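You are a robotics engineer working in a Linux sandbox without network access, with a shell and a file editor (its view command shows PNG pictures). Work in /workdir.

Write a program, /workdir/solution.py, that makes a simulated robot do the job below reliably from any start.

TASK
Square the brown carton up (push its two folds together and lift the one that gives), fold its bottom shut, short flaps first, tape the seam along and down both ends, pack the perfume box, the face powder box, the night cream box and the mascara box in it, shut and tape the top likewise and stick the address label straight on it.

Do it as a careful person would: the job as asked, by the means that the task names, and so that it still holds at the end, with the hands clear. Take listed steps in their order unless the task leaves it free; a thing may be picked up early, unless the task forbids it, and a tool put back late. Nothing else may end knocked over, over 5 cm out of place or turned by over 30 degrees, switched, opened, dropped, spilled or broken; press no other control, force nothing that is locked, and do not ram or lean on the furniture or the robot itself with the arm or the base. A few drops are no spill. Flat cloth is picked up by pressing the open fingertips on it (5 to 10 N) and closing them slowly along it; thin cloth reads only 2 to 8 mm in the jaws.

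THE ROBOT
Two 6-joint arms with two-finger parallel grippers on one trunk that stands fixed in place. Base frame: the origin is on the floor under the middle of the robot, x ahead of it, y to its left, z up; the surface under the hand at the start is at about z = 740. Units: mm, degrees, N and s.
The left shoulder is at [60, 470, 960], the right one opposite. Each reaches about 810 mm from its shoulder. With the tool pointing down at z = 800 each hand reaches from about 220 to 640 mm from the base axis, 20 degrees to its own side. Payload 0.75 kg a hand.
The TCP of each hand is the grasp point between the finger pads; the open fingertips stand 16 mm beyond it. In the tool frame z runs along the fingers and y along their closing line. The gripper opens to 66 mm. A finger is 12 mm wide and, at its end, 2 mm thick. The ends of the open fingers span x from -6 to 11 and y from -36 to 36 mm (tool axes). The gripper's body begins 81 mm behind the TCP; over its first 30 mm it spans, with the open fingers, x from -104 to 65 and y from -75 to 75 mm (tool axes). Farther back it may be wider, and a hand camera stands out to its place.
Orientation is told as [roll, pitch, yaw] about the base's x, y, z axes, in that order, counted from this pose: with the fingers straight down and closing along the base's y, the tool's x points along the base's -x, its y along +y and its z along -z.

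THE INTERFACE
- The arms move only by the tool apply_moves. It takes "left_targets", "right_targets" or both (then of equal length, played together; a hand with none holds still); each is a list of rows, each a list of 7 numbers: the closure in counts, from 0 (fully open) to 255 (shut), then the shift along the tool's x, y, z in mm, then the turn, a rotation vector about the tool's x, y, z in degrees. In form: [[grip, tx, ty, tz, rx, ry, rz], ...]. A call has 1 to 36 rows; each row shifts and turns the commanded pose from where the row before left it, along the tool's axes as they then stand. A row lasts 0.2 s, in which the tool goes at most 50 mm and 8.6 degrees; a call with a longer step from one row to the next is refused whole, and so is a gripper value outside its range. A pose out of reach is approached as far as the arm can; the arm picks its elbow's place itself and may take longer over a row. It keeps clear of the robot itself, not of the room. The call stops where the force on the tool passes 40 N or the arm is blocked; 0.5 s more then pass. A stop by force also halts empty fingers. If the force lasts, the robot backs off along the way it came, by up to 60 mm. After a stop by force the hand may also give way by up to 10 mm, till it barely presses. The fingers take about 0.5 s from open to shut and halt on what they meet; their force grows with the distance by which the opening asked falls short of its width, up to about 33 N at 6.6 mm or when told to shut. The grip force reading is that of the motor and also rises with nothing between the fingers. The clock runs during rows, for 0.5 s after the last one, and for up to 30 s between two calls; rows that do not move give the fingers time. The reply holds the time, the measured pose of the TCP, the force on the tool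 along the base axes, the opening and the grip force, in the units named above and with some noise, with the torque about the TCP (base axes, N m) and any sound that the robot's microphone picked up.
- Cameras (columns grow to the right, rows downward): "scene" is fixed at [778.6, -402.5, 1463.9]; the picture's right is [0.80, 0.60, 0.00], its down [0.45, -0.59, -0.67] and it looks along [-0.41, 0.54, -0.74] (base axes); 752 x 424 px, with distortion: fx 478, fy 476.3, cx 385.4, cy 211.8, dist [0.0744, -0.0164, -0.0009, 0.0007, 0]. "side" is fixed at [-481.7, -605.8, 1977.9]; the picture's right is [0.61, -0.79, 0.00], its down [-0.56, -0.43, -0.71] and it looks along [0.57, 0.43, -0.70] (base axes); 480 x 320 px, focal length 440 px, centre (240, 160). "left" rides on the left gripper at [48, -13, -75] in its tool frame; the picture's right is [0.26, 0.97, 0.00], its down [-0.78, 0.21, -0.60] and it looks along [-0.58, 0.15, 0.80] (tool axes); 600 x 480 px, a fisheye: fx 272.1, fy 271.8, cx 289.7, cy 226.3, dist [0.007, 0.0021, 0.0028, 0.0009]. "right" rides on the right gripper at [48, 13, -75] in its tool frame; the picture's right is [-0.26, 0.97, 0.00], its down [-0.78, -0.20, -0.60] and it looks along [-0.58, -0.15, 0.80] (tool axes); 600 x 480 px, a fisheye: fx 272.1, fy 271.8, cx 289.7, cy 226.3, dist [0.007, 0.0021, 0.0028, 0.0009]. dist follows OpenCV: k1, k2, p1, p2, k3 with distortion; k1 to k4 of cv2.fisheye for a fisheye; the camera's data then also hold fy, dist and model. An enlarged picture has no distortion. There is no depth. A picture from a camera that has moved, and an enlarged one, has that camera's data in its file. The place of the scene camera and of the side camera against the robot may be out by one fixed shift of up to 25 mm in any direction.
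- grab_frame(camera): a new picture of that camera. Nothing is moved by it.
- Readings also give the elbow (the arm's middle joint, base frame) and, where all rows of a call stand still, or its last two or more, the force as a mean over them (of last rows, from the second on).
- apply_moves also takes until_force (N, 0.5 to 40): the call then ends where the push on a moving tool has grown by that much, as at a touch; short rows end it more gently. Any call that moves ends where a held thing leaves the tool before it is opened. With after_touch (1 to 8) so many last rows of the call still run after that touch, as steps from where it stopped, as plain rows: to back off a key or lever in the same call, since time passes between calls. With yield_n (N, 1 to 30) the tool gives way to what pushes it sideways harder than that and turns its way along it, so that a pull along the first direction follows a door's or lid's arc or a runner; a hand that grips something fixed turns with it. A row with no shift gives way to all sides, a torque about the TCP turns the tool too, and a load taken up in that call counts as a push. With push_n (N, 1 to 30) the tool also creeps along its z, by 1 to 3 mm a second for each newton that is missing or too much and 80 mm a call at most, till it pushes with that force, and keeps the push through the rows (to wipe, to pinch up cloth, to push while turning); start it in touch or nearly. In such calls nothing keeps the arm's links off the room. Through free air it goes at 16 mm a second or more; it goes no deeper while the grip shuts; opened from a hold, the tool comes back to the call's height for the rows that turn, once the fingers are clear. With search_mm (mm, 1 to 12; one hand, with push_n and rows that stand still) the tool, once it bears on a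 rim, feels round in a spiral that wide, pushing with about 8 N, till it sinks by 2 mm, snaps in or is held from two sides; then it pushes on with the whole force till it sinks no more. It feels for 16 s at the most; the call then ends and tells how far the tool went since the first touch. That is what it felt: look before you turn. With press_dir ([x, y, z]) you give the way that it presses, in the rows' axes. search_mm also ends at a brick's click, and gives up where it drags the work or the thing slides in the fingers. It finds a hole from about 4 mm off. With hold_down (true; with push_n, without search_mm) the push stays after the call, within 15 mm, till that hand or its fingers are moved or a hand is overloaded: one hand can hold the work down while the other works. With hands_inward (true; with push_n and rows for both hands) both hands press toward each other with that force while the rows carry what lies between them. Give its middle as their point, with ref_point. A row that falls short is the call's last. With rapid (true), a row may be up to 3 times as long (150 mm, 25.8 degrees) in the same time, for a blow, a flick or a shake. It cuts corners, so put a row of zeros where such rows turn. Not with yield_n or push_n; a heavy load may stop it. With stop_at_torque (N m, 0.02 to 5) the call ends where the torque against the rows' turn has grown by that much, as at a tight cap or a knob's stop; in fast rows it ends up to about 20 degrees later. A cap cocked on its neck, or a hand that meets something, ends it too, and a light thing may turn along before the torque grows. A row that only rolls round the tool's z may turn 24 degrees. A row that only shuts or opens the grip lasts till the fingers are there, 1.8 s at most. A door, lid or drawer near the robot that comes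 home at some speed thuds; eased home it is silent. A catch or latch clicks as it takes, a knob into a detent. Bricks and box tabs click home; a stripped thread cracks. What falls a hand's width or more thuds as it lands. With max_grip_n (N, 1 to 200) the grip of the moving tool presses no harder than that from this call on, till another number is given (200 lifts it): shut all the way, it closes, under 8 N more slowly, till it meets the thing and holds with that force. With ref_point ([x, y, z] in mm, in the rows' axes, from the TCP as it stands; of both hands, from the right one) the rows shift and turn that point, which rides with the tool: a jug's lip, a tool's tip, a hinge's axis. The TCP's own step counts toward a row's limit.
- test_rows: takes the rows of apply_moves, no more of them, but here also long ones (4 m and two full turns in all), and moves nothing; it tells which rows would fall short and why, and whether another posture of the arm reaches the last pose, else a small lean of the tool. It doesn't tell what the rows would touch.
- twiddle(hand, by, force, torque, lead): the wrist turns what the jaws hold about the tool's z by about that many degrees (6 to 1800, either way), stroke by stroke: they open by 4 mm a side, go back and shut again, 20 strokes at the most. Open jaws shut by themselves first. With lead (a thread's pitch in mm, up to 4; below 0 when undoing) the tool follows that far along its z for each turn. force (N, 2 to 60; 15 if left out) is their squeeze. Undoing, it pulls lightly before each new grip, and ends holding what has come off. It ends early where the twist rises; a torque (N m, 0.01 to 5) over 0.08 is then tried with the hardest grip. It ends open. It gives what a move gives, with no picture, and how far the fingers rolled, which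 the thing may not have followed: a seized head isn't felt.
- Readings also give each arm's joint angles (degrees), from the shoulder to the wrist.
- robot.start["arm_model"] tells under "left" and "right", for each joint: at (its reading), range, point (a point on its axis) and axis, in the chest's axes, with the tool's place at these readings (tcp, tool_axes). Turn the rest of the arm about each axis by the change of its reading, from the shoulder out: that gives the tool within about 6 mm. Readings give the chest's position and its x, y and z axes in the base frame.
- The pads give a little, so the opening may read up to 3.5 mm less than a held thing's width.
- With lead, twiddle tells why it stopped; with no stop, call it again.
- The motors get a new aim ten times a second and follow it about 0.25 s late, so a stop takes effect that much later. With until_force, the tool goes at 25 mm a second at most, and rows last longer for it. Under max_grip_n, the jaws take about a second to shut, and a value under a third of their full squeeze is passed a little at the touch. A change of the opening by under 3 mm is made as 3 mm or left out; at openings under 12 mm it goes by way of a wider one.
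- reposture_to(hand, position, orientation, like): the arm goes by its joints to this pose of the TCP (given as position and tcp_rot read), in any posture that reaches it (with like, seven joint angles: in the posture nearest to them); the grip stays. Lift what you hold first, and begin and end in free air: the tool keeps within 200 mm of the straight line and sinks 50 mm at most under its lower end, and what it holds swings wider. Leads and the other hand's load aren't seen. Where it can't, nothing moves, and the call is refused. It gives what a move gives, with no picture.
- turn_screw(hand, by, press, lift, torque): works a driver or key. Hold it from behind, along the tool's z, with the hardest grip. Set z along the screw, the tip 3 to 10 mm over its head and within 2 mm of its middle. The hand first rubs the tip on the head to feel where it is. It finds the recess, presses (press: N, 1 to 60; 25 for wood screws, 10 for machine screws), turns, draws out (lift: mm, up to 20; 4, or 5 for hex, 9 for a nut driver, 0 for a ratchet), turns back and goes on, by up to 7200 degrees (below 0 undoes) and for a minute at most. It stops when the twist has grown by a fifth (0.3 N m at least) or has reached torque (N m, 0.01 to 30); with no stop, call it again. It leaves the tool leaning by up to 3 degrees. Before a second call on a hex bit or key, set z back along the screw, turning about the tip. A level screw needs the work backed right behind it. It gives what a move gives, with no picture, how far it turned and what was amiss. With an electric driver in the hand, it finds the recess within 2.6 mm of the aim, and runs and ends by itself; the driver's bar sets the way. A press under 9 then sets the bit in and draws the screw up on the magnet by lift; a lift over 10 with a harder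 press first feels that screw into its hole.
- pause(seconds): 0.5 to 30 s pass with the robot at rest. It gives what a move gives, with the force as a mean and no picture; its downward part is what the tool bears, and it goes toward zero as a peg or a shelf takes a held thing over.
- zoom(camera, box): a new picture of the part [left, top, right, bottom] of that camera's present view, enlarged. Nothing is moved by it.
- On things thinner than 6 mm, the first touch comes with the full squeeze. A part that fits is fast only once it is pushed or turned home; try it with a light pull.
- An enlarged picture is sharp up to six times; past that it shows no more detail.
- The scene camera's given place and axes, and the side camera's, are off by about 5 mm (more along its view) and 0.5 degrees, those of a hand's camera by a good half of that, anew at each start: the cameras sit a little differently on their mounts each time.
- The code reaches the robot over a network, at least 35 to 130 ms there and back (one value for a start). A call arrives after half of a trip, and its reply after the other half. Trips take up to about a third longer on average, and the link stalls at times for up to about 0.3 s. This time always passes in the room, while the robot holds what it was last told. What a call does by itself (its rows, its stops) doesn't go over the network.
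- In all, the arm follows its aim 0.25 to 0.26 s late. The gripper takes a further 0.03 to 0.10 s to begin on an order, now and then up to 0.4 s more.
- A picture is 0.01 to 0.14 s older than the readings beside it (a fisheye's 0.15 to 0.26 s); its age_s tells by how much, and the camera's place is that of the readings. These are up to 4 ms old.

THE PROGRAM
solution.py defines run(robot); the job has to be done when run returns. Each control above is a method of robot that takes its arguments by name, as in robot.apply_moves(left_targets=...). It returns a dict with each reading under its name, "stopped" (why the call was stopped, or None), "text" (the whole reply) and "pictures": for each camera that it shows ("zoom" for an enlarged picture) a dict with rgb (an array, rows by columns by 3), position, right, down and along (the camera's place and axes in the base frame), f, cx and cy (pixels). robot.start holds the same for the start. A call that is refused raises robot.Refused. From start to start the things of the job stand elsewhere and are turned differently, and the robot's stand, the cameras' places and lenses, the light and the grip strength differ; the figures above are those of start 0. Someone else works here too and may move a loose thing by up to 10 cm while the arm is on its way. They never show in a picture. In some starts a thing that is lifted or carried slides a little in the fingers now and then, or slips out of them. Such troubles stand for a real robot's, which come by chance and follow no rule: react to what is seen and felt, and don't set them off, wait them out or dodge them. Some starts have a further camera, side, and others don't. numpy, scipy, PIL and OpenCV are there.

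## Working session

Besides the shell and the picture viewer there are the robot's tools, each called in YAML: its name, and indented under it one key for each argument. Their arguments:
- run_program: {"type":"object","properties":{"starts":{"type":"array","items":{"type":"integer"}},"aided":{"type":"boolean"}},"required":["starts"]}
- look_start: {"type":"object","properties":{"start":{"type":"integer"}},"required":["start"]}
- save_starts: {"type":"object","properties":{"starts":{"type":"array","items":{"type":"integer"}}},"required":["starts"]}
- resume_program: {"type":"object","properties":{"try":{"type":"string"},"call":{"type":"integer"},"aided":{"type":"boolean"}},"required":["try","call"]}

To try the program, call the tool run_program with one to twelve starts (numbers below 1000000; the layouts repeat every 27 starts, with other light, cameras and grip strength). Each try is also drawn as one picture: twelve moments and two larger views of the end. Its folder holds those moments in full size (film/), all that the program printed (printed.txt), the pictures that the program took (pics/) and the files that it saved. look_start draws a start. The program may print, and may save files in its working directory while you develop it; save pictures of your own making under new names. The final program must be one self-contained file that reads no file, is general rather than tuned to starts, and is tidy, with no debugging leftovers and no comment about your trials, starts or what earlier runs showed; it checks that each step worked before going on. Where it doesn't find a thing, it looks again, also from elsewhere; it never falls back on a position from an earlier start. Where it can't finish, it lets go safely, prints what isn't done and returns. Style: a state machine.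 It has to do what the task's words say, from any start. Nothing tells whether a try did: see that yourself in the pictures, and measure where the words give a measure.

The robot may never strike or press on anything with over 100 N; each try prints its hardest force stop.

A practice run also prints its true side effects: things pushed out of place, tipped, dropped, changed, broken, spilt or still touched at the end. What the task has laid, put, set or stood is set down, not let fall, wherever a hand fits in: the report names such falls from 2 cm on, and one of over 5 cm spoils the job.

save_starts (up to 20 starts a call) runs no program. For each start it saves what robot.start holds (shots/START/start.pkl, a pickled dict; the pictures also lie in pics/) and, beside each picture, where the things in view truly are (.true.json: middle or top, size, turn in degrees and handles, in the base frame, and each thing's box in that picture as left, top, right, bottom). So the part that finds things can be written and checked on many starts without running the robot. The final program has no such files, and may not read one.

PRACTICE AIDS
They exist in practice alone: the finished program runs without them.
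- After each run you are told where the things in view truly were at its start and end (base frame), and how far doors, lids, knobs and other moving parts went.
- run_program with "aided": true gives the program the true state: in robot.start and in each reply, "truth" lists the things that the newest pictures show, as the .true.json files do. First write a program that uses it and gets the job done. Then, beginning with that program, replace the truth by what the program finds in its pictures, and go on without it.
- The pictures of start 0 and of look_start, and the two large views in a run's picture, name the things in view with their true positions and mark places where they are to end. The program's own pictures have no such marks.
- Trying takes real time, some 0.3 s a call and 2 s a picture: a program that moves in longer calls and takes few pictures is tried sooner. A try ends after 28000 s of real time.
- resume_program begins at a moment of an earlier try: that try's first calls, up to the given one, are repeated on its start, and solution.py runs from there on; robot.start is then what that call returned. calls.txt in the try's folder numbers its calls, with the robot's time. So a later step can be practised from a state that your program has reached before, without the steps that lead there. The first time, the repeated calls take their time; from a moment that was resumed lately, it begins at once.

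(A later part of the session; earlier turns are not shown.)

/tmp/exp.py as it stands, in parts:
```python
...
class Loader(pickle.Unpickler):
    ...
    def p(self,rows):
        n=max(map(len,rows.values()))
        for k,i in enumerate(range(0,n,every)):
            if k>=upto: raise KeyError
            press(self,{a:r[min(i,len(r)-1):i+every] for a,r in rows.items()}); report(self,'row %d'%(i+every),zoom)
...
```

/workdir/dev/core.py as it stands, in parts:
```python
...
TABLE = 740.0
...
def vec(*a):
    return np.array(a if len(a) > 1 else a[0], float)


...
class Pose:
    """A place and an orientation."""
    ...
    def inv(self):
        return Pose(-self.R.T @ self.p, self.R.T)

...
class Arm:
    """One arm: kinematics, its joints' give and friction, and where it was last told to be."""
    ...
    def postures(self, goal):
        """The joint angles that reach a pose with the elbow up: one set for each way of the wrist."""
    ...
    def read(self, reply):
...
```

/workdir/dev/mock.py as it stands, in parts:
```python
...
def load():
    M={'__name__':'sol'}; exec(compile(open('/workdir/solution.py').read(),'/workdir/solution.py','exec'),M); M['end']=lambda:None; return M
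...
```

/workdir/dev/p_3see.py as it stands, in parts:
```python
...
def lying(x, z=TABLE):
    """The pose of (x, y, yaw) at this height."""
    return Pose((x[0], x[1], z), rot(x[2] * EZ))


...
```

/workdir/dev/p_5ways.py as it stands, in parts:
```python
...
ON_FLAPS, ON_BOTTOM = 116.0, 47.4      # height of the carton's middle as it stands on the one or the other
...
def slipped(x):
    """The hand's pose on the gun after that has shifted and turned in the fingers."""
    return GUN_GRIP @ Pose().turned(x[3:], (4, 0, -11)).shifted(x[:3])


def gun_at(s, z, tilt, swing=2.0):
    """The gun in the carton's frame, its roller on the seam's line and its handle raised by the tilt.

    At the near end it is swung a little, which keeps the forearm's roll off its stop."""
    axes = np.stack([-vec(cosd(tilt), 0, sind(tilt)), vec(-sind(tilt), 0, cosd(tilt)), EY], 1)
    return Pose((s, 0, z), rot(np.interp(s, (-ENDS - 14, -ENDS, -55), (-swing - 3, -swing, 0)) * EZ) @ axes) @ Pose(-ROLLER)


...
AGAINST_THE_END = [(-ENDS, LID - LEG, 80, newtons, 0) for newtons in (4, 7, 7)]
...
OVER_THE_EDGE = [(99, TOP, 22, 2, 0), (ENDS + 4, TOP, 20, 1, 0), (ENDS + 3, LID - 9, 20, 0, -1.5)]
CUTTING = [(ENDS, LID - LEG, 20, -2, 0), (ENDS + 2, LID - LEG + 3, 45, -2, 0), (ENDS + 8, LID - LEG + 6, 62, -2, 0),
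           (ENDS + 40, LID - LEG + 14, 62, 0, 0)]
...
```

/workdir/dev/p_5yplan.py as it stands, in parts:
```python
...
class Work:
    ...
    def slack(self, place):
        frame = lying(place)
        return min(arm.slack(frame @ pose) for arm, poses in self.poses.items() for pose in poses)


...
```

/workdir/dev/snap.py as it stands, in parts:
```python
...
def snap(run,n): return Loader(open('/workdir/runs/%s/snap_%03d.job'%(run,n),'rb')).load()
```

```bash
cd /workdir; cat dev/harness.py; cat dev/sl.sh dev/mj.sh dev/snap.py; ls runs | tail -30
```

```text
# ---- dev only
import pickle, time, os, glob, io, traceback
np.set_printoptions(precision=1,suppress=True,linewidth=220)
Pose.__repr__=lambda s:'%s z%s y%s'%(s.p.round(1),(s.R[:,2]*100).round(),(s.R[:,1]*100).round())
class Dev:
    """wraps the robot: counts calls, keeps pictures and truth"""
    def __init__(s,robot): s.r=robot; s.start=robot.start; s.Refused=robot.Refused; s.n=0; s.T={}; s.shots=[]; s.heard=[]; s.t=0; s.said=[]
    def __getattr__(s,k):
        f=getattr(s.r,k)
        def call(**a):
            s.n+=1; r=f(**a); s.t=r.get('time_s',s.t)
            if r.get('pictures') and r.get('truth'): s.last={t['name'].replace('brown carton','c'):t for t in r['truth']}; s.T.update(s.last)
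            s.heard+=[l.replace('heard: ','') for l in r.get('text','').split('\n') if l.startswith('heard')]
            if r.get('stopped'): print('   [%d stop: %s]'%(s.n,str(r['stopped'])[:70]))
            return r
        return call
class SceneView:
    """A picture with its lens and the place it was taken from."""

    def __init__(self, picture):
        self.rgb = picture["rgb"]
        u, _, vt = np.linalg.svd(vec([picture[k] for k in ("right", "down", "along")]).T)
        self.pose = Pose(picture["position"], u @ vt)
        self.f = vec(picture["f"], picture.get("fy", picture["f"]))
        self.centre = vec(picture["cx"], picture["cy"])
        self.fisheye = picture.get("model") == "fisheye"
        self.dist = vec(list(picture.get("dist", ())) + [0] * 5)[:5]

    def bend(self, t):
        k, s = self.dist, t * t
        return 1 + s * (k[0] + s * (k[1] + s * (k[2] + s * k[3])))

    def warp(self, a, b):
        k1, k2, p1, p2, k3 = self.dist
        s = np.minimum(a * a + b * b, 2.0)
        return 1 + s * (k1 + s * (k2 + s * k3)), 2 * p1 * a * b + p2 * (s + 2 * a * a), p1 * (s + 2 * b * b) + 2 * p2 * a * b

    def project(self, points, pose=None):
        x, y, z = np.moveaxis((pose or self.pose).inv() @ points, -1, 0)
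        if self.fisheye:
            r = np.hypot(x, y) + 1e-9
            t = np.arctan2(r, z)
            scale = t * self.bend(t) / r
            a, b = x * scale, y * scale
        else:
            a, b = x / np.maximum(z, 1e-3), y / np.maximum(z, 1e-3)
            gain, da, db = self.warp(a, b)
            a, b = a * gain + da, b * gain + db
        return np.stack([a, b], -1) * self.f + self.centre

class Saver(pickle.Pickler):
    def persistent_id(s,o):
        if isinstance(o,type) and globals().get(o.__name__) is o: return o.__name__
        if isinstance(o,Dev): return 'DEV'
class Loader(pickle.Unpickler):
    def persistent_load(s,k): return globals()[k]
_sight=Sight.__init__
def sight(self,picture,arm):
    _sight(self,picture,arm)
    self.png,self.meta,self.w=cv2.imencode('.png',picture['rgb'])[1],{k:v for k,v in picture.items() if k!='rgb'},arm.width
    if 'DEV' in globals(): DEV.shots.append(dict(n=DEV.n,state=JOB.state,arm=arm.name,q=arm.q.copy(),reading=(arm.reading.p,arm.reading.R),offset=arm.offset.copy(),skew=arm.skew.copy(),width=arm.width,tone=arm.table_tone,
        meta={k:v for k,v in picture.items() if k!='rgb'},png=self.png,truth=getattr(DEV,'last',{})))
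Sight.__init__=sight
def _get(s): return s.png,s.meta,s.arm,s.q,s.mount,s.hidden.astype(bool).tobytes()[:0],s.w
def _set(s,v): s.later=v
def wake(s):
    png,meta,arm,q,mount,_,w=s.later; keep=arm.q,arm.width; arm.q,arm.width=q,w; _sight(s,dict(meta,rgb=cv2.imdecode(png,1)),arm); arm.q,arm.width=keep; s.mount=mount; s.place(); s.png,s.meta,s.w=png,meta,w
Sight.__getstate__=_get; Sight.__setstate__=_set
def heard():
    h=DEV.heard[:]; DEV.heard.clear(); return h
def TT(cams=('scene','side')):
    T={}
    for c in cams:
        try: DEV.last={}; DEV.grab_frame(camera=c); T.update(DEV.last)
        except DEV.Refused: pass
        if sum(k.startswith('c ') for k in T)>6: break
    return T
def szoom(P,half=50,cam='scene'):
    u,v=JOB.views[cam].project(vec(P)); w,h=(752,424) if cam=='scene' else (480,320); u=np.clip(u,half*1.3,w-half*1.3); v=np.clip(v,half,h-half)
    DEV.last={}; DEV.zoom(camera=cam,box=[int(u-half*1.3),int(v-half),int(u+half*1.3),int(v+half)]); return DEV.last
CP={'left wall':(101.7,0,0),'right wall':(-101.7,0,0),'back wall':(0,71.7,0)}
CV={'left bottom flap':(100,0,-42),'right bottom flap':(-100,0,-42),'left top flap':(100,0,42),'right top flap':(-100,0,42),
    'front bottom flap':(0,-70,-46),'back bottom flap':(0,70,-46),'front top flap':(0,-70,46),'back top flap':(0,70,46)}
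def cpose(T):
    A=[];B=[]
    for k,p in CP.items():
        if 'c '+k in T: A.append(p);B.append(T['c '+k]['centre'])
    for k,p in CV.items():
        if 'c '+k in T: A.append(p);B.append(T['c '+k]['pivot'])
    if 'c' in T: A.append((0,-71.7,0));B.append(T['c']['centre'])
    if len(A)<3: return Pose()
    A=vec(A);B=vec(B); R=Rotation.align_vectors(B-B.mean(0),A-A.mean(0))[0].as_matrix()
    return Pose(B.mean(0)-R@A.mean(0),R)
def flaps(T): return ' '.join('%s=%d'%(''.join(w[0] for w in n.split()[1:3]),round(float(str(t['now']).split()[0]))) for n,t in sorted(T.items()) if 'now' in t and n.startswith('c '))
def tell(tag='',T=None):
    T=TT() if T is None else T; c=cpose(T); print('  T',tag,c.p.round(),'hd %.1f up %.2f'%(wrap(place_of(c)[2],180),c.R[2,2]),flaps(T),*heard())
    return T
def truecarton(job,T):
    c=cpose(T)
    if c.R[:,2]@job.carton.R[:,2]<0: c=c@Pose(R=rot((180,0,0)))
    if c.R[:,0]@job.carton.R[:,0]<0: c=c@Pose(R=rot((0,0,180)))
    return c
def check_carton(job,T=None):
    T=T or TT(); d=job.carton.inv()@truecarton(job,T); print('  true-seen',d.p,rotvec(d.R),flaps(T))
def report(job,tag,zoom=0):
    T=TT(('side',))
    if len(T)<9: T=TT(('scene',))|T
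    if zoom: szoom(job.carton.p+(0,0,50),zoom)
    d=job.carton.inv()@truecarton(job,T); k='b' if not job.turned else 't'
    print('  R',tag,'moved',d.p.round(),rotvec(d.R).round(),*[w for w in flaps(T).split() if w[1]==k or w[:2]=='lw'],*[a.name[0]+' %s F%s w%.1f'%((job.carton.R.T@(a.pose.p-a.goal.p)).round(),(job.carton.R.T@a.force).round(),a.width) for a in job.rig.arms if a.pose.p[2]<TABLE+300],*heard())
def snapshot(job):
    b=io.BytesIO(); Saver(b).dump(job); pickle.dump((DEV.n,DEV.t,job.state,np.r_[job.left.q,job.right.q],job.start_id),open('snap_%03d.key'%DEV.n,'wb')); open('snap_%03d.job'%DEV.n,'wb').write(b.getvalue())
def restore(robot):
    q=np.r_[robot.start['left_joint angles'],robot.start['right_joint angles']][[0,1,3,4,5,6,7,8,10,11,12,13]] if 'left_joint angles' in robot.start else None
    best=None
    for f in sorted(glob.glob('/workdir/runs/*/snap_*.key'))[::-1]:
        n,t,state,qq,sid=pickle.load(open(f,'rb')); d=abs(t-robot.start['time_s'])*.3+np.abs(q-qq).sum()
        if best is None or d<best[0]-.01: best=d,f,n,t
    print('restored',best); DEV.n,DEV.t=best[2:]
    job=Loader(open(best[1][:-3]+'job','rb')).load()
    for k,v in Job(DEV).__dict__.items() if 'arm_model' in robot.start else (('troubles',Counter()),('taken',{}),('strokes',0),('holding',dict.fromkeys(job.rig.arms))):
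        if k not in job.__dict__: setattr(job,k,dict.fromkeys(job.rig.arms) if k=='holding' else v)
    job.__dict__.pop('gun_grip',None)
    for v in job.views.values(): v.__class__=SceneView
    if job.state=='tape': job.state='start_tape'
    if not hasattr(job,'to_do'): job.to_do=[]
    if not hasattr(job.rig,'heard'): job.rig.heard=Counter()
    if not hasattr(job,'stance'): job.stance=Pose(ON_FLAPS*EZ)
    if hasattr(job,'plan'): job.plan.__dict__.pop('slide',None)
    for x in getattr(job,'sights',[]): wake(x)
    if hasattr(job,'gun') and not hasattr(job,'gun_home'): job.gun_home=job.gun
    if not hasattr(job,'piles'): job.piles=Counter()
    if not hasattr(job,'boxes'): job.boxes={}
    for n,b in list(job.boxes.items()):
        if isinstance(b,Pose): job.note_box(Box(n,place_of(b),b.p[2]))
    for a in job.rig.arms:
        if not hasattr(a,'friction'): a.friction=vec(0.1, 0.65, 0.39, 0.14, 0.17, 0.17)
    return job
END=None; FIRST=None; LOUD=False
def before(job): pass
def after(job): pass
def run(robot):
    global DEV,JOB
    DEV=Dev(robot)
    if robot.start['time_s']>1: JOB=restore(robot); JOB.rig.note(robot.start)
    else:
        JOB=Job(DEV); JOB.start_id=0; JOB.views={k:SceneView(v) for k,v in robot.start['pictures'].items()}
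        for v in JOB.views.values(): v.rgb=None
    if FIRST: JOB.state=FIRST
    try:
        before(JOB)
        while JOB.state!=END and JOB.state!='done':
            t0=time.process_time(); print('== %s (call %d, %.0f s)'%(JOB.state,DEV.n,DEV.t))
            if hasattr(JOB,'advance'): JOB.advance()
            else: JOB.state=getattr(JOB,JOB.state)()
            JOB.rig.note(DEV.pause(seconds=.5)); snapshot(JOB); after(JOB)
            if time.process_time()-t0>15: print('   cpu',round(time.process_time()-t0))
        print('== end at %s (call %d, %.0f s)'%(JOB.state,DEV.n,DEV.t),len(JOB.to_do),'to do')
    except Exception: print(''.join(l for l in traceback.format_exc().splitlines(1) if '^' not in l and '~~' not in l)[-600:],'call',DEV.n)
    pickle.dump(dict(shots=DEV.shots,start={k:v for k,v in robot.start.items() if k!='pictures'},offs=[(a.offset,a.skew) for a in JOB.rig.arms]),open('shots.pkl','wb')); print('-'*2100)
def chop(every=4,zoom=0,upto=99):
    """report inside Job.press"""
    press=Job.press
    def p(self,rows):
        n=max(map(len,rows.values()))
        for k,i in enumerate(range(0,n,every)):
            if k>=upto: raise KeyError
            press(self,{a:r[min(i,len(r)-1):i+every] for a,r in rows.items()}); report(self,'row %d'%(i+every),zoom)
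    Job.press=p
def trueroller(job,T):
    t=T.get('red tape gun')
    if not t or not t.get('handles'): return None
    h,c=job.carton.inv()@vec([t['handles'][0],t['centre']]); d=c-h; a=np.degrees(np.arctan2(-d[2],-d[0]))
    e=gun_at(0,0,0).R@vec(93.4,17.2,0); al=a-np.degrees(np.arctan2(-e[2],-e[0]))
    r=c-gun_at(0,0,al)@vec(93.4,17.2,0); r[1]=c[1]+d[1]*1.45
    return np.r_[r,wrap(al)]
def I(v): return '('+' '.join('%d'%round(x) for x in np.ravel(v))+')'
def gunrep(job,key,zoom=0):
    T=dict(getattr(DEV,'last',{})); L=job.left; G=job.carton.inv()@L.pose@slipped(job.slip).inv(); t=trueroller(job,T)
    F=vec(key[3],0,key[4])-job.carton.R.T@(L.pose@job.gun_grip.inv()@ROLLER-L.goal@job.gun_grip.inv()@ROLLER)/(5.5 if key[2]>50 else 3.2,3,2.5 if key[2]>50 else 4.5)
    print('  G',I(key),'seen',I([*(G@ROLLER),np.degrees(np.arctan2(-G.R[2,0],-G.R[0,0]))]),'true',t is not None and I(t),'F %.1f %.1f'%(F[0],F[2]),'w',L.width,'slip',I(job.slip[[0,2,4,5]]),round(job.share*100),*heard())
    if zoom: szoom(job.carton@G@ROLLER,zoom)
def labelrep(job,tag,half=22):
    R=job.right; P=R.pose@vec(4,0,25) if tag not in('out','L off','end') else job.carton@LABEL_PLACE.p
    T={}
    for c in ('scene','side'):
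        try: T.update(szoom(P,half if c=='scene' else half*.7,c))
        except Exception: pass
    t=T.get('address label'); print('  L',tag,'w',R.width,t and ('in tool',R.pose.inv()@vec(t['centre']),'on carton',job.carton.inv()@vec(t['centre']),'yaw %.1f'%wrap(t['yaw']-place_of(job.carton)[2]),'tilt',t['tilt'],t['size'],t.get('foot_top_z')),'dev',(R.pose.p-R.goal.p).round(),R.force,*heard())

def packrep(job,box):
    s=job.scout.shot(job.left); t=getattr(DEV,'last',{}).get(box.name); b,share=box.fitted([s])
    top=box.foot@level(-box.size[:2]*.4,box.size[:2]*.8,3.,box.size[2])
    print('  P',box.name,'colour %.2f'%s.shows(box.colour,top).mean(),'fit',b.place-box.place,round(share,2),t and ('true',box.pose.inv()@vec(t['centre']),t['tilt']),*heard())
#!/bin/bash
# sl.sh RUN FROMCALL TOCALL [grep -v pattern] : the printout between two calls
cd /workdir; awk -v a=$2 -v b=$3 '/^== /{match($0,/call [0-9]+/); n=substr($0,RSTART+5,RLENGTH-5)+0} n>=a&&n<b' runs/$1/printed.txt | grep -v "^----" | grep -v "${4:-^ *enter}" | tr -s ' ' | sed 's/\. / /g; s/\.\]/]/g; s/\[ /[/g' | cut -c1-${W:-150}
#!/bin/bash
# mj.sh run... : mock the current solution.py (checks that need physics are disabled); full output in /tmp/mock/RUN.txt
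cd /workdir; mkdir -p /tmp/mock; cp solution.py /tmp/keep.py; sed -i 's/^\( *\)raise Trouble("\(the carton did not give\|a finger has\).*/\1pass/; s/if not 5 < closer < 24:/if False:/' solution.py
printf '%s\n' "$@" | OMP_NUM_THREADS=1 xargs -P2 -I{} sh -c "timeout ${T:-500} python3 -u dev/mockjob.py {} > /tmp/mock/{}.txt 2>&1"; cp /tmp/keep.py solution.py
for r in "$@"; do echo "-- $r"; awk '/^== /{s=$2} /^== end/{print} /tight/{printf "%s%s;", s,$0} /^[a-z_]+: |Error|^  File/{print}' /tmp/mock/$r.txt | tr -s ' ' | cut -c1-420 | head -12; done
"""offline: job=snap('118_start39',447); for n,state in snaps(run)"""
exec(open('/workdir/dev/ol.py').read())
class _D:
    class Refused(Exception): pass
DEV=_D()
class SceneView: pass
Sight.__setstate__=lambda s,v:None
class Loader(pickle.Unpickler):
    def persistent_load(s,k): return globals()[k]
def snaps(run): return [pickle.load(open(f,'rb'))[0:3:2] for f in sorted(glob.glob('/workdir/runs/%s/snap_*.key'%run),key=lambda f:int(f.split('_')[-1][:-4]))]
def snap(run,n): return Loader(open('/workdir/runs/%s/snap_%03d.job'%(run,n),'rb')).load()
120_start96
121_start84
121_start86
121_start89
121_start90
121_start94
121_start95
122_start90
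123_start90
124_start100
124_start101
124_start102
124_start103
124_start117
124_start121
124_start97
124_start98
125_start113
125_start129
125_start132
125_start133
125_start134
126_start135
126_start142
126_start147
126_start149
126_start154
126_start157
126_start159
126_start161
```

```bash
cd /workdir; nproc; free -g | head -2; for r in 149 135 157 159 161 154; do echo "-- $r"; cut -c1-200 runs/126_start$r/printed.txt | head -14; done; ls runs/126_start149 | head; head -c 900 runs/126_start149/calls.txt; wc -l runs/126_*/calls.txt
```

```text
2
               total        used        free      shared  buff/cache   available
Mem:               3           0           3           0           0           3
-- 149
tip_over: the right arm has no posture for its way
run_tape: the right arm does not reach [419. 107. 864.]
check_tape: the tape does not run all the way
start_tape: the left arm has no posture for its way
start_tape: the left arm has no posture for its way
start_tape: the left arm has no posture for its way
start_tape: the left arm has no posture for its way
start_tape: the left arm has no posture for its way
Not done: shut and tape its top; stick the label straight on it
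-- 135
clear: the perfume box is not in the left hand
run_tape: the left arm does not reach [ 661.  182. 1015.]
check_tape: the tape does not run all the way
start_tape: the left arm has no posture for its way
start_tape: the left arm has no posture for its way
start_tape: the left arm has no posture for its way
start_tape: the left arm has no posture for its way
start_tape: the left arm has no posture for its way
Not done: shut and tape its bottom; pack the perfume box; pack the face powder box; pack the night cream box; pack the mascara box; shut and tape its top; stick the label straight on it
-- 157
square: stopped in row 11 (left hand): the force on the tool passed its limit at 42 N (the readings are from after the stop); the commanded pose is now the measured one
drag: the carton is not as it should be
drag: the carton is not as it should be
drag: the carton is not as it should be
drag: the carton is not as it should be
drag: the carton is not as it should be
Not done: square the carton up; shut and tape its bottom; pack the perfume box; pack the face powder box; pack the night cream box; pack the mascara box; shut and tape its top; stick the label straigh
-- 159
clear: the night cream box is not in the left hand
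clear: no room for the right hand
put_gun_back: stopped in row 17 (left hand): the held thing left the tool; the commanded pose is now the measured one
The carton is packed, taped and labelled.
-- 161
pack: stopped in row 6 (left hand): the held thing left the tool; the commanded pose is now the measured one
The carton is packed, taped and labelled.
-- 154
clear: no room for the right hand
clear: no room for the right hand
clear: no room for the right hand
clear: no room for the right hand
clear: no room for the right hand
Not done: square the carton up; shut and tape its bottom; pack the perfume box; pack the face powder box; pack the night cream box; pack the mascara box; shut and tape its top; stick the label straigh
calls.txt
film
film.png
pics
printed.txt
solution.py
1 1.8 s apply_moves
2 6.1 s apply_moves
3 8.1 s apply_moves
4 9.2 s pause
5 9.3 s grab_frame
6 11.6 s apply_moves
7 12.7 s pause
8 12.7 s grab_frame
9 14.6 s apply_moves
10 15.7 s pause
11 15.8 s grab_frame
12 19.9 s apply_moves
13 20.9 s pause
14 21.0 s grab_frame
15 22.9 s apply_moves
16 24.0 s pause
17 24.1 s grab_frame
18 27.7 s apply_moves
19 28.8 s pause
20 28.9 s grab_frame
21 36.5 s apply_moves
22 37.6 s pause
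23 37.7 s grab_frame
24 40.8 s apply_moves
25 41.9 s pause
26 42.0 s grab_frame
27 44.4 s apply_moves
28 48.3 s apply_moves
29 49.3 s pause
30 49.4 s grab_frame
31 51.7 s apply_moves
32 52.8 s pause
33 52.9 s grab_frame
34 56.5 s apply_moves
35 57.6 s pause
36 57.7 s grab_frame
37 61.1 s apply_moves
38 62.2 s pause
39 62.2 s grab_frame
40 65.7 s apply_moves
41 66.8 s pause
42 66.9 s grab_frame
43 72.5 s apply_moves
44 76.0 s apply_moves
45 77.0 s pause
46 77.1 s grab_frame
   680 runs/126_start135/calls.txt
  1092 runs/126_start142/calls.txt
  1061 runs/126_start147/calls.txt
  1124 runs/126_start149/calls.txt
   204 runs/126_start154/calls.txt
   322 runs/126_start157/calls.txt
  1152 runs/126_start159/calls.txt
  1098 runs/126_start161/calls.txt
  6733 total
```

```bash
cd /workdir; cat dev/s.py; cat dev/mockjob.py; cat dev/pv.py; cat dev/ol.py dev/offjob.py
```

```text
"""s.py [RUNPREFIX..] : troubles and ends of the newest batch (or of these runs)"""
import sys,glob,os,re
ds=sorted(glob.glob('/workdir/runs/*/'))
a=sys.argv[1:] or ['1']
sel=ds[-int(a[0]):] if len(a[0])<3 else [d for d in ds if any(os.path.basename(d[:-1]).startswith(x) for x in a)]
for d in sel:
    L=[l.rstrip() for l in open(d+'printed.txt') if not l.startswith('-----')]; st=''; out=[]
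    for l in L:
        if l.startswith('== ') and not l.startswith('== end'): st=l[3:].replace(' (call ','@').split(',')[0]
        elif re.match(r'[a-z_]+: |== end|Traceback|.*Error|Not done|The carton is|travel|   \[\d+ stop|   cpu|   search|   carton searched',l): out.append('   %s| %s'%(st,l.strip()[:150]))
    print(os.path.basename(d[:-1])); print('\n'.join(out))
"""mock the job from a recorded survey with perception stubbed"""
import sys,os; sys.path.insert(0,'/workdir/dev'); import mock,time,pickle,numpy as np; os.makedirs('/tmp/mock',exist_ok=True); os.chdir('/tmp/mock')
run=sys.argv[1]; n=int(run.split('start')[1])%27
M=mock.load(); G=M.__getitem__; r=mock.Mock(M,n); vec=G('vec')
O={}; exec(open('/workdir/dev/ol.py').read(),O); S,A=O['shots'](run,'survey')
flat=vec(list(map(float,[l for l in open('/workdir/runs/%s/printed.txt'%run) if l.startswith('flat')][0].split('[')[1].split(']')[0].split())))
def before(j):
    j.flat=flat; j.sights=S; j.room.blocks.update(things=None,poster=None); j.find_things(); j.state='clear'
    G('Box').fitted=lambda b,s:(b,1); M['packrep']=lambda *a:None; M['find_flat']=lambda s:(j.flat,0,1); M['turn_to_slit']=lambda s,p:p
    M['fit']=lambda s,shape,g,*a,**k:(vec(g),1,vec(g)*0); M['Sight']=lambda p,a:None
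    G('Job').check_held=lambda *a:None; G('Job').check_flap=G('Job').check_gun=lambda *a:None
    exec(open('/workdir/dev/stubs.py').read(),M)
M['before']=before; M['snapshot']=lambda j:None; M['gunrep']=M['tell']=M['report']=M['check_carton']=lambda *a,**k:None; M['szoom']=lambda *a:None; M['after']=M['after'] if os.environ.get('AFTER') else lambda j:None; M['run'](r)
"""pv.py run from to [cols scale every]: sheet of the program's pictures"""
import sys,glob,cv2,json,numpy as np
run,a,b=sys.argv[1],int(sys.argv[2]),int(sys.argv[3]); cols,k,ev=(list(map(float,sys.argv[4:]))+[5,.45,1][len(sys.argv)-4:]); cols=int(cols)
t={int(l.split()[0]):l.split()[1] for l in open('/workdir/runs/%s/calls.txt'%run) if l[0].isdigit()}
F=sorted((int(f.split('/')[-1].split('_')[0]),f) for f in glob.glob('/workdir/runs/%s/pics/*.png'%run)); ims=[]
for n,f in [x for x in F if a<=x[0]<=b][::int(ev)]:
    im=cv2.resize(cv2.imread(f),(int(600*k),int(480*k)),interpolation=cv2.INTER_AREA); p=json.load(open(f[:-3]+'json'))['position']
    cv2.putText(im,'%d %s %d,%d,%d'%(n,f.split('_')[-1][0],*p),(3,14),0,.45,(0,255,255),1); ims.append(im)
ims+=[0*ims[0]]*(-len(ims)%cols); cv2.imwrite('/workdir/v/a.png',np.vstack([np.hstack(ims[i:i+cols]) for i in range(0,len(ims),cols)]))
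"""offline: exec this, then S,A=shots('073_start12')"""
import pickle,sys,glob,time,json
exec(open('/workdir/dev/core.py').read())
for f in sorted(glob.glob('/workdir/dev/p_*.py')): exec(open(f).read())
np.set_printoptions(precision=1,suppress=True,linewidth=200)
def shots(run,state=None,n=None):
    d=pickle.load(open('/workdir/runs/%s/shots.pkl'%run,'rb')); st=pickle.load(open('/workdir/shots/%d/start.pkl'%(int(run.split('start')[1])%27),'rb'))
    A={k:Arm(k,d['start'] if 'arm_model' in d['start'] else st) for k in('left','right')}; S=[]
    for a,o in zip(A.values(),d['offs']): a.offset,a.skew=o
    for v in d['shots']:
        if (state and v['state']!=state) or (n and v['n'] not in n): continue
        a=A[v['arm']]; a.q=v['q']; a.reading=Pose(*v['reading']); a.table_tone=v['tone']; a.width=v['width']; rgb=cv2.imdecode(v['png'],1); x=Sight(dict(v['meta'],rgb=rgb),a); x.v=v; x.raw=rgb; x.T=v['truth']; x.tool=a.pose; S.append(x)
    return S,A
def alltruth(S):
    T={}
    for s in S: T.update(s.T)
    return T
def overlay(s,blocks,m=None,k=1.5):
    im=cv2.resize(s.raw[...,::-1],None,fx=k,fy=k,interpolation=cv2.INTER_CUBIC); a,b,t,_=s.rim(blocks,3); c=corners(blocks)
    for p in s.project(c[a]+t*(c[b]-c[a])): cv2.circle(im,tuple(np.int32((p+.5)*k-.5)),1,(255,255,0),-1)
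    if m is not None:
        for p in m.pixels: cv2.circle(im,tuple(np.int32((p+.5)*k-.5)),1,(0,255,0),-1)
    cv2.putText(im,str(s.v['n']),(3,14),0,.5,(0,255,255),1)
    return im
def ortho(v,F,u0,u1,v0,v1,S=3,step=20):
    u,w=np.meshgrid(np.arange(u0*S,u1*S)/S,np.arange(v1*S,v0*S,-1)/S)
    im=v.pick(v.raw,v.project(F@np.stack([u,w,0*u],-1)))[...,::-1].copy()
    for a in range(u0,u1,step): cv2.line(im,((a-u0)*S,0),((a-u0)*S,9999),(255,255,0),1); cv2.putText(im,str(a),((a-u0)*S,14),0,.35,(255,255,255))
    for a in range(v0,v1,step): cv2.line(im,(0,(v1-a)*S),(9999,(v1-a)*S),(255,255,0),1); cv2.putText(im,str(a),(4,(v1-a)*S),0,.35,(255,255,255))
    return im
def sheet(ims,cols,name='/workdir/v/a.png'):
    h,w=max(i.shape[0] for i in ims),max(i.shape[1] for i in ims); ims=[np.pad(i,((0,h-i.shape[0]),(0,w-i.shape[1]),(0,0))) for i in ims]; ims+=[0*ims[0]]*(-len(ims)%cols)
    cv2.imwrite(name,np.vstack([np.hstack(ims[i:i+cols]) for i in range(0,len(ims),cols)]))
"""offline job from a recorded survey: job=offjob('073_start6')"""
exec(open('/workdir/dev/ol.py').read())
def offjob(run):
    S,A=shots(run,'survey')
    class RB: start=pickle.load(open('/workdir/shots/%d/start.pkl'%(int(run.split('start')[1])%27),'rb'))
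    j=Job(RB)
    for a in j.rig.arms: a.offset,a.skew=A[a.name].offset,A[a.name].skew; a.q_goal=PARK.copy()
    for s in S: s.place()
    j.flat=vec(list(map(float,[l for l in open('/workdir/runs/%s/printed.txt'%run) if l.startswith('flat')][0].split('[')[1].split(']')[0].split())))
    j.sights=S; j.room.blocks.update(things=None,poster=None); j.find_things(); return j
def topview(j,extra=()):
    P=level((150,-500),(650,1250),2.,TABLE+10); im=np.full(P.shape[:2]+(3,),200,np.uint8); im[P[...,0]<j.plan.edge]=120
    for n,b in j.room.blocks.items():
        if n!='table': im[(b.distance(P.reshape(-1,3))<0).reshape(P.shape[:2])]={'carton':(90,150,200),'gun':(0,0,200),'feeder':(40,40,40),'clutter':(0,120,0)}.get(n,(200,0,200))
    px=lambda p:tuple(np.int32((vec(p[:2])-(150,-500))/2)[::-1].tolist())
    for b in j.plan.busy:
        if b[2]-b[3]<TABLE+45: cv2.circle(im,px(b),0,(255,0,0),-1)
    for x,(a,b) in [(j.plan.station,(100,70)),(j.plan.square,(116,170))]+list(extra): cv2.polylines(im,[np.int32([px(lying(x)@(u*a,v*b,0)) for u,v in((1,1),(1,-1),(-1,-1),(-1,1))])],True,(0,255,255),1)
    return im[::-1,::-1].copy()
```

```bash
cd /workdir; for d in runs/1[12]*_start*; do s=${d##*start}; b=$(grep -m3 "^   best" $d/printed.txt | tr -s ' ' | sed 's/\. / /g; s/\.\]/]/g; s/\[ /[/g; s/best//' | tr '\n' '|'); [ -n "$b" ] && echo "$((s%27)) $(basename $d) $b"; done | sort -n | awk '!s[$1]++' | cut -c1-190; cat dev/stubs.py
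```

```text
0 110_start27   [395 105 24] [80 19 17 22 16] feeder|  [450 105 -10] [95 13 11 15] deck|  [400 0 0] [30 110 5] feeder|
1 110_start28   [395 105 26] [124 30 1 21 1] gun|  [450 30 -5] [139 75 14 15] feeder|  [400 60 18] [74 24 16] feeder|
2 110_start29   [375 120 24] [50 44 7 11 5] clutter|  [490 75 -5] [125 16 15 15] feeder|  [400 120 12] [20 24 37] feeder|
3 115_start57   [395 120 26] [120 35 10 10 16] clutter|  [430 75 -15] [115 20 9 15] feeder|  [400 120 12] [70 24 18] feeder|
4 110_start31   [385 135 26] [110 49 10 4 7] clutter|  [450 90 -5] [135 34 1 15] feeder|  [400 0 0] [70 110 7] feeder|
5 111_start59   [385 135 28] [114 60 -7 0 -7] clutter|  [450 45 -10] [139 60 9 15] deck|  [400 105 12] [74 30 23] gun|
7 120_start88   [385 90 22] [14 12 18 29 19] deck|  [490 30 0] [79 34 11 15] feeder|  [450 60 12] [24 16 43] feeder|
8 120_start89   [395 105 24] [120 19 17 22 17] gun|
9 120_start90   [375 105 22] [54 28 16 17 13] deck|
10 120_start91   [375 135 24] [56 49 2 -2 -1] clutter|  [500 45 -10] [141 30 11 15] feeder|  [400 135 12] [26 20 52] gun|
11 120_start92   [385 150 30] [58 75 -11 -15 -11] clutter|  [490 45 -5] [123 35 11 15] feeder|  [400 135 12] [18 20 58] feeder|
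12 110_start39   [395 105 26] [124 30 5 21 1] clutter|  [450 30 -5] [139 75 14 15] feeder|  [400 75 18] [74 18 16] feeder|
13 121_start94   [375 60 22] [52 9 3 35 1] clutter|  [420 120 0] [57 22 -4 15] feeder|  [400 30 0] [22 116 16] feeder|
14 121_start95   [375 135 28] [56 70 -9 6 -21] clutter|  [490 30 -5] [131 43 11 15] feeder|  [400 135 12] [26 20 61] feeder|
15 111_start69   [395 105 24] [24 19 17 22 20] gun|  [500 30 -5] [89 35 16 15] deck|  [450 75 6] [24 33 26] gun|
16 124_start97   [385 105 22] [14 18 18 16 19] deck|  [490 45 0] [79 24 165 15 15] deck|  [450 105 6] [24 25 66] clutter|
17 124_start98   [395 105 24] [20 19 17 22 18] gun|  [510 30 -10] [95 14 161 18 15] deck|  [450 105 6] [20 25 50] gun|
18 110_start45   [375 135 26] [16 59 3 6 1] clutter|  [470 45 -5] [71 51 17 15] clutter|  [430 135 0] [16 44 23] feeder|
19 124_start100   [395 105 24] [20 19 17 22 21] deck|  [500 60 -15] [85 16 114 12 15] deck|  [450 105 6] [20 25 48] feeder|
20 124_start101   [375 75 22] [56 16 1 38 1] clutter|  [500 60 -15] [141 16 113 12 15] deck|  [400 75 18] [26 21 50] feeder|
21 124_start102   [395 105 24] [24 19 17 22 21] deck|  [490 90 -10] [79 15 63 10 15] deck|  [450 105 6] [24 25 41] feeder|
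22 124_start103   [395 105 24] [68 19 17 22 20] clutter|  [460 75 -5] [93 38 151 9 15] deck|  [400 105 12] [18 35 34] feeder|
23 111_start77   [385 105 22] [70 18 17 16 19] deck|  [450 45 -10] [95 60 9 15] deck|  [400 45 0] [30 98 7] feeder|
24 125_start132   [385 105 24] [58 29 11 24 12] clutter|  [510 45 -10] [143 21 128 15 15] feeder|  [400 75 18] [18 21 50] feeder|
25 111_start79   [385 105 24] [110 29 7 23 3] gun|  [460 30 -10] [145 55 9 15] deck|  [400 75 12] [70 43 16] gun|
26 125_start134   [415 90 26] [8 5 11 20 1] clutter|  [490 45 0] [43 25 166 15 15] deck|  [480 60 6] [18 20 83] gun|
_sag=Arm.sag; Arm.sag=lambda s,q,push=None:_sag(s,q)
labelrep=lambda *a:None
fit_label=lambda s,g,*a:(vec(g),1,0)
Job.has_gun=lambda s:True
_note=Rig.note
def _n(s,r): s.heard.update(['rip','snap']); return _note(s,r)
Rig.note=_n
import itertools; _e=itertools.cycle((-13,0,0)); flap_edges=lambda *a:vec(-30,30)+next(_e)
tape_shown=lambda *a:np.ones(20,bool)
def _n(s,r): s.heard.update(['rip']); return _note(s,r)
Rig.note=_n
_ch=Room.choose
def ch(s,arm,paths,width=None,but=(),enough=15.):
    r=_ch(s,arm,paths,width,but,enough)
    if r[2]<8: print('    tight',min((round(v),k) for q in r[1] for k,v in s.gaps(arm,q,width,None,but).items()))
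    return r
Room.choose=ch

def _sb(s):
    s.pushed=getattr(s,"pushed",s.boxes[s.sought]); s.note_box(s.pushed); print('turn_box:',s.pushed.name,s.pushed.place); return 'clear'
Job.search_box=_sb
def _np(s,name,sight):
    s.piles[PACKING[name][0]]+=s.boxes[name].size[2]; del s.boxes[name], s.room.blocks[name]; s.tick('pack the '+name); return True
Job.note_packed=_np
```

```bash
cd /workdir; python3 - <<'E'
import glob,json
for run,a in (('126_start149',0),('126_start135',0)):
    F=sorted((int(f.split('/')[-1].split('_')[0]),f) for f in glob.glob('runs/%s/pics/*.json'%run))
    print(run,len(F),F[-1])
    print(' '.join('%d%s:%d,%d,%d'%(n,f.split('_')[-1][0],*json.load(open(f))['position']) for n,f in F[45:]) [:3000] if run.endswith('135') else '')
E
```

```text
126_start149 177 (1182, 'runs/126_start149/pics/1182_left.json')

126_start135 115 (730, 'runs/126_start135/pics/730_left.json')
299l:228,205,1013 303r:394,-20,1052 307r:225,133,1020 331l:339,254,1168 334l:179,135,1122 339r:320,-95,1134 342r:172,71,1131 363l:346,255,1163 366l:183,136,1124 370r:324,-92,1132 373r:180,74,1129 386l:431,96,993 389l:416,89,996 393l:415,89,988 402r:321,-92,1134 405r:175,71,1132 449l:351,252,1162 452l:186,134,1124 455l:446,329,1113 460l:359,474,937 472l:446,407,1124 478l:278,101,1181 485l:287,105,1099 489l:291,102,1103 492l:289,96,1107 495l:287,96,1116 498l:287,97,1130 501l:288,96,1146 504l:287,96,1164 507l:290,97,1178 510l:313,99,1179 513l:320,99,1175 516l:330,103,1174 522l:357,116,1171 525l:393,131,1165 528l:442,151,1154 531l:498,174,1135 534l:553,193,1113 538l:598,208,1091 541l:639,223,1060 544l:674,235,1031 547l:691,247,1031 551l:692,248,1074 569l:340,250,1161 572l:176,136,1117 576r:323,-99,1132 579r:178,66,1132 583l:527,249,991 587l:288,237,1162 590l:193,310,1069 595r:288,-60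,1173 598r:192,-126,1078 611l:288,241,1163 614l:194,310,1070 618l:457,280,1112 622l:364,477,934 634l:447,403,1126 637l:445,399,1130 645l:362,472,940 657l:446,403,1125 660l:444,400,1127 668l:360,471,937 680l:445,404,1123 683l:443,401,1124 692l:360,473,935 704l:445,404,1127 707l:442,401,1132 715l:360,473,939 727l:445,403,1125 730l:443,401,1127
```

```bash
cd /workdir; cat > /tmp/a.py <<'E'
exec(open('/workdir/dev/snap.py').read())
st=pickle.load(open('/workdir/shots/0/start.pkl','rb'))
L,R=Arm('left',st),Arm('right',st)
c=lying((395,105,24),TABLE+ON_FLAPS)
for sl in (0,-8,8,-16,16):
  for key in (AGAINST_THE_END[0],OVER_THE_EDGE[1],CUTTING[0]):
    h=c@gun_at(*key[:3])@slipped(vec(0,0,0,0,sl,0))
    print(sl,key[:3],h.p.round(),h.R[:,2].round(2),L.postures(h),round(L.slack(h)))
for n in (538,541,544,547):
    d=json.load(open('/workdir/runs/126_start135/pics/%d_left.json'%n)); 
    Rc=vec([d[k] for k in('right','down','along')]).T; Rt=vec([[0.26,0.97,0],[-0.78,0.21,-0.6],[-0.58,0.15,0.8]]).T
    Rr=Rc@np.linalg.inv(Rt); u,_,vt=np.linalg.svd(Rr); Rr=u@vt; h=Pose(vec(d['position'])-Rr@vec(48,-13,-75),Rr); print(n,h.p.round(),Rr[:,2].round(2),L.postures(h))
E
python3 /tmp/a.py; python3 dev/pv.py 126_start135 516 551 4 .45 1
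```

```text
0 (-116.5, 5.0, 80) [ 293.   47. 1051.] [ 0.4 -0.9  0. ] [array([ 56.3,   1.6, 132.1, 163.3,  44.9,  22. ]), array([  56.3,    1.6,  132.1,  -16.7,  -44.9, -158. ])] 306
0 (120.5, 62.5, 20) [ 660.  211. 1013.] [ 0.4 -0.9  0. ] [array([  8.4,  43.7,  70.3, 104.5,  60.7, 132.2]), array([  8.4,  43.7,  70.3, -75.5, -60.7, -47.8])] 75
0 (116.5, 5.0, 20) [656. 209. 956.] [ 0.4 -0.9  0. ] [array([  8.6,  48.8,  72.6, 108.5,  62.6, 124. ]), array([  8.6,  48.8,  72.6, -71.5, -62.6, -56. ])] 69
-8 (-116.5, 5.0, 80) [ 292.   48. 1050.] [ 0.3 -0.9 -0.1] [array([ 55.5,  -1.7, 129.7, 153.8,  32.6,  30.7]), array([  55.5,   -1.7,  129.7,  -26.2,  -32.6, -149.3])] 296
-8 (120.5, 62.5, 20) [ 658.  211. 1013.] [ 0.3 -1.  -0.1] [array([  7.1,  47.6,  61. ,  95.1,  66.8, 141.1]), array([  7.1,  47.6,  61. , -84.9, -66.8, -38.9])] 56
-8 (116.5, 5.0, 20) [655. 209. 955.] [ 0.3 -1.  -0.1] [array([  7.3,  52.1,  64.1,  98.4,  67.5, 132.9]), array([  7.3,  52.1,  64.1, -81.6, -67.5, -47.1])] 50
8 (-116.5, 5.0, 80) [ 293.   47. 1053.] [ 0.4 -0.9  0.1] [array([ 57.3,   5.9, 133.3, 169.1,  57.6,  17.3]), array([  57.3,    5.9,  133.3,  -10.9,  -57.6, -162.7])] 312
8 (120.5, 62.5, 20) [ 662.  211. 1014.] [ 0.5 -0.8  0.1] [array([ 10.1,  40.9,  77.6, 115.7,  55.9, 122.6]), array([ 10.1,  40.9,  77.6, -64.3, -55.9, -57.4])] 94
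8 (116.5, 5.0, 20) [658. 210. 956.] [ 0.5 -0.8  0.1] [array([ 10.4,  46.5,  79.4, 120. ,  59.2, 114.8]), array([ 10.4,  46.5,  79.4, -60. , -59.2, -65.2])] 84
-16 (-116.5, 5.0, 80) [ 292.   49. 1048.] [ 0.3 -0.9 -0.3] [array([ 54.8,  -3.8, 126.2, 135.1,  22.1,  48.6]), array([  54.8,   -3.8,  126.2,  -44.9,  -22.1, -131.4])] 280
-16 (120.5, 62.5, 20) [ 657.  211. 1012.] [ 0.1 -1.  -0.1] [array([  6.3,  53.1,  48.6,  87.7,  74.1, 150.1]), array([  6.3,  53.1,  48.6, -92.3, -74.1, -29.9])] 32
-16 (116.5, 5.0, 20) [653. 210. 955.] [ 0.1 -1.  -0.1] [array([  6.5,  56.7,  52.9,  90. ,  73.7, 141.8]), array([  6.5,  56.7,  52.9, -90. , -73.7, -38.2])] 29
16 (-116.5, 5.0, 80) [ 294.   47. 1054.] [ 0.4 -0.9  0.3] [array([ 58.4,  11. , 133.1, 173.1,  70.1,  14.6]), array([  58.4,   11. ,  133.1,   -6.9,  -70.1, -165.4])] 277
16 (120.5, 62.5, 20) [ 663.  212. 1014.] [ 0.6 -0.8  0.1] [array([ 12.3,  39. ,  83.3, 128.5,  52.6, 112.4]), array([ 12.3,  39. ,  83.3, -51.5, -52.6, -67.6])] 109
16 (116.5, 5.0, 20) [659. 210. 957.] [ 0.6 -0.8  0.1] [array([ 12.6,  45.1,  84.5, 132.7,  57.2, 105.4]), array([ 12.6,  45.1,  84.5, -47.3, -57.2, -74.6])] 96
538 [ 560.  139. 1048.] [ 0.1 -0.9 -0.3] [array([ 16.4,  32.2,  71.8,  76.4,  65. , 132.2]), array([  16.4,   32.2,   71.8, -103.6,  -65. ,  -47.8])]
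541 [ 597.  152. 1027.] [ 0.1 -1.  -0.3] [array([ 13.5,  42.1,  59.9,  77.5,  70.3, 140.6]), array([  13.5,   42.1,   59.9, -102.5,  -70.3,  -39.4])]
544 [ 628.  162. 1005.] [ 0.  -1.  -0.2] [array([ 11.5,  52.6,  45.4,  78. ,  74.8, 150.4]), array([  11.5,   52.6,   45.4, -102. ,  -74.8,  -29.6])]
547 [ 646.  173. 1008.] [ 0.1 -1.  -0.2] [array([ 10.1,  57.4,  36.4,  78.1,  76.2, 155.5]), array([  10.1,   57.4,   36.4, -101.9,  -76.2,  -24.5])]
```

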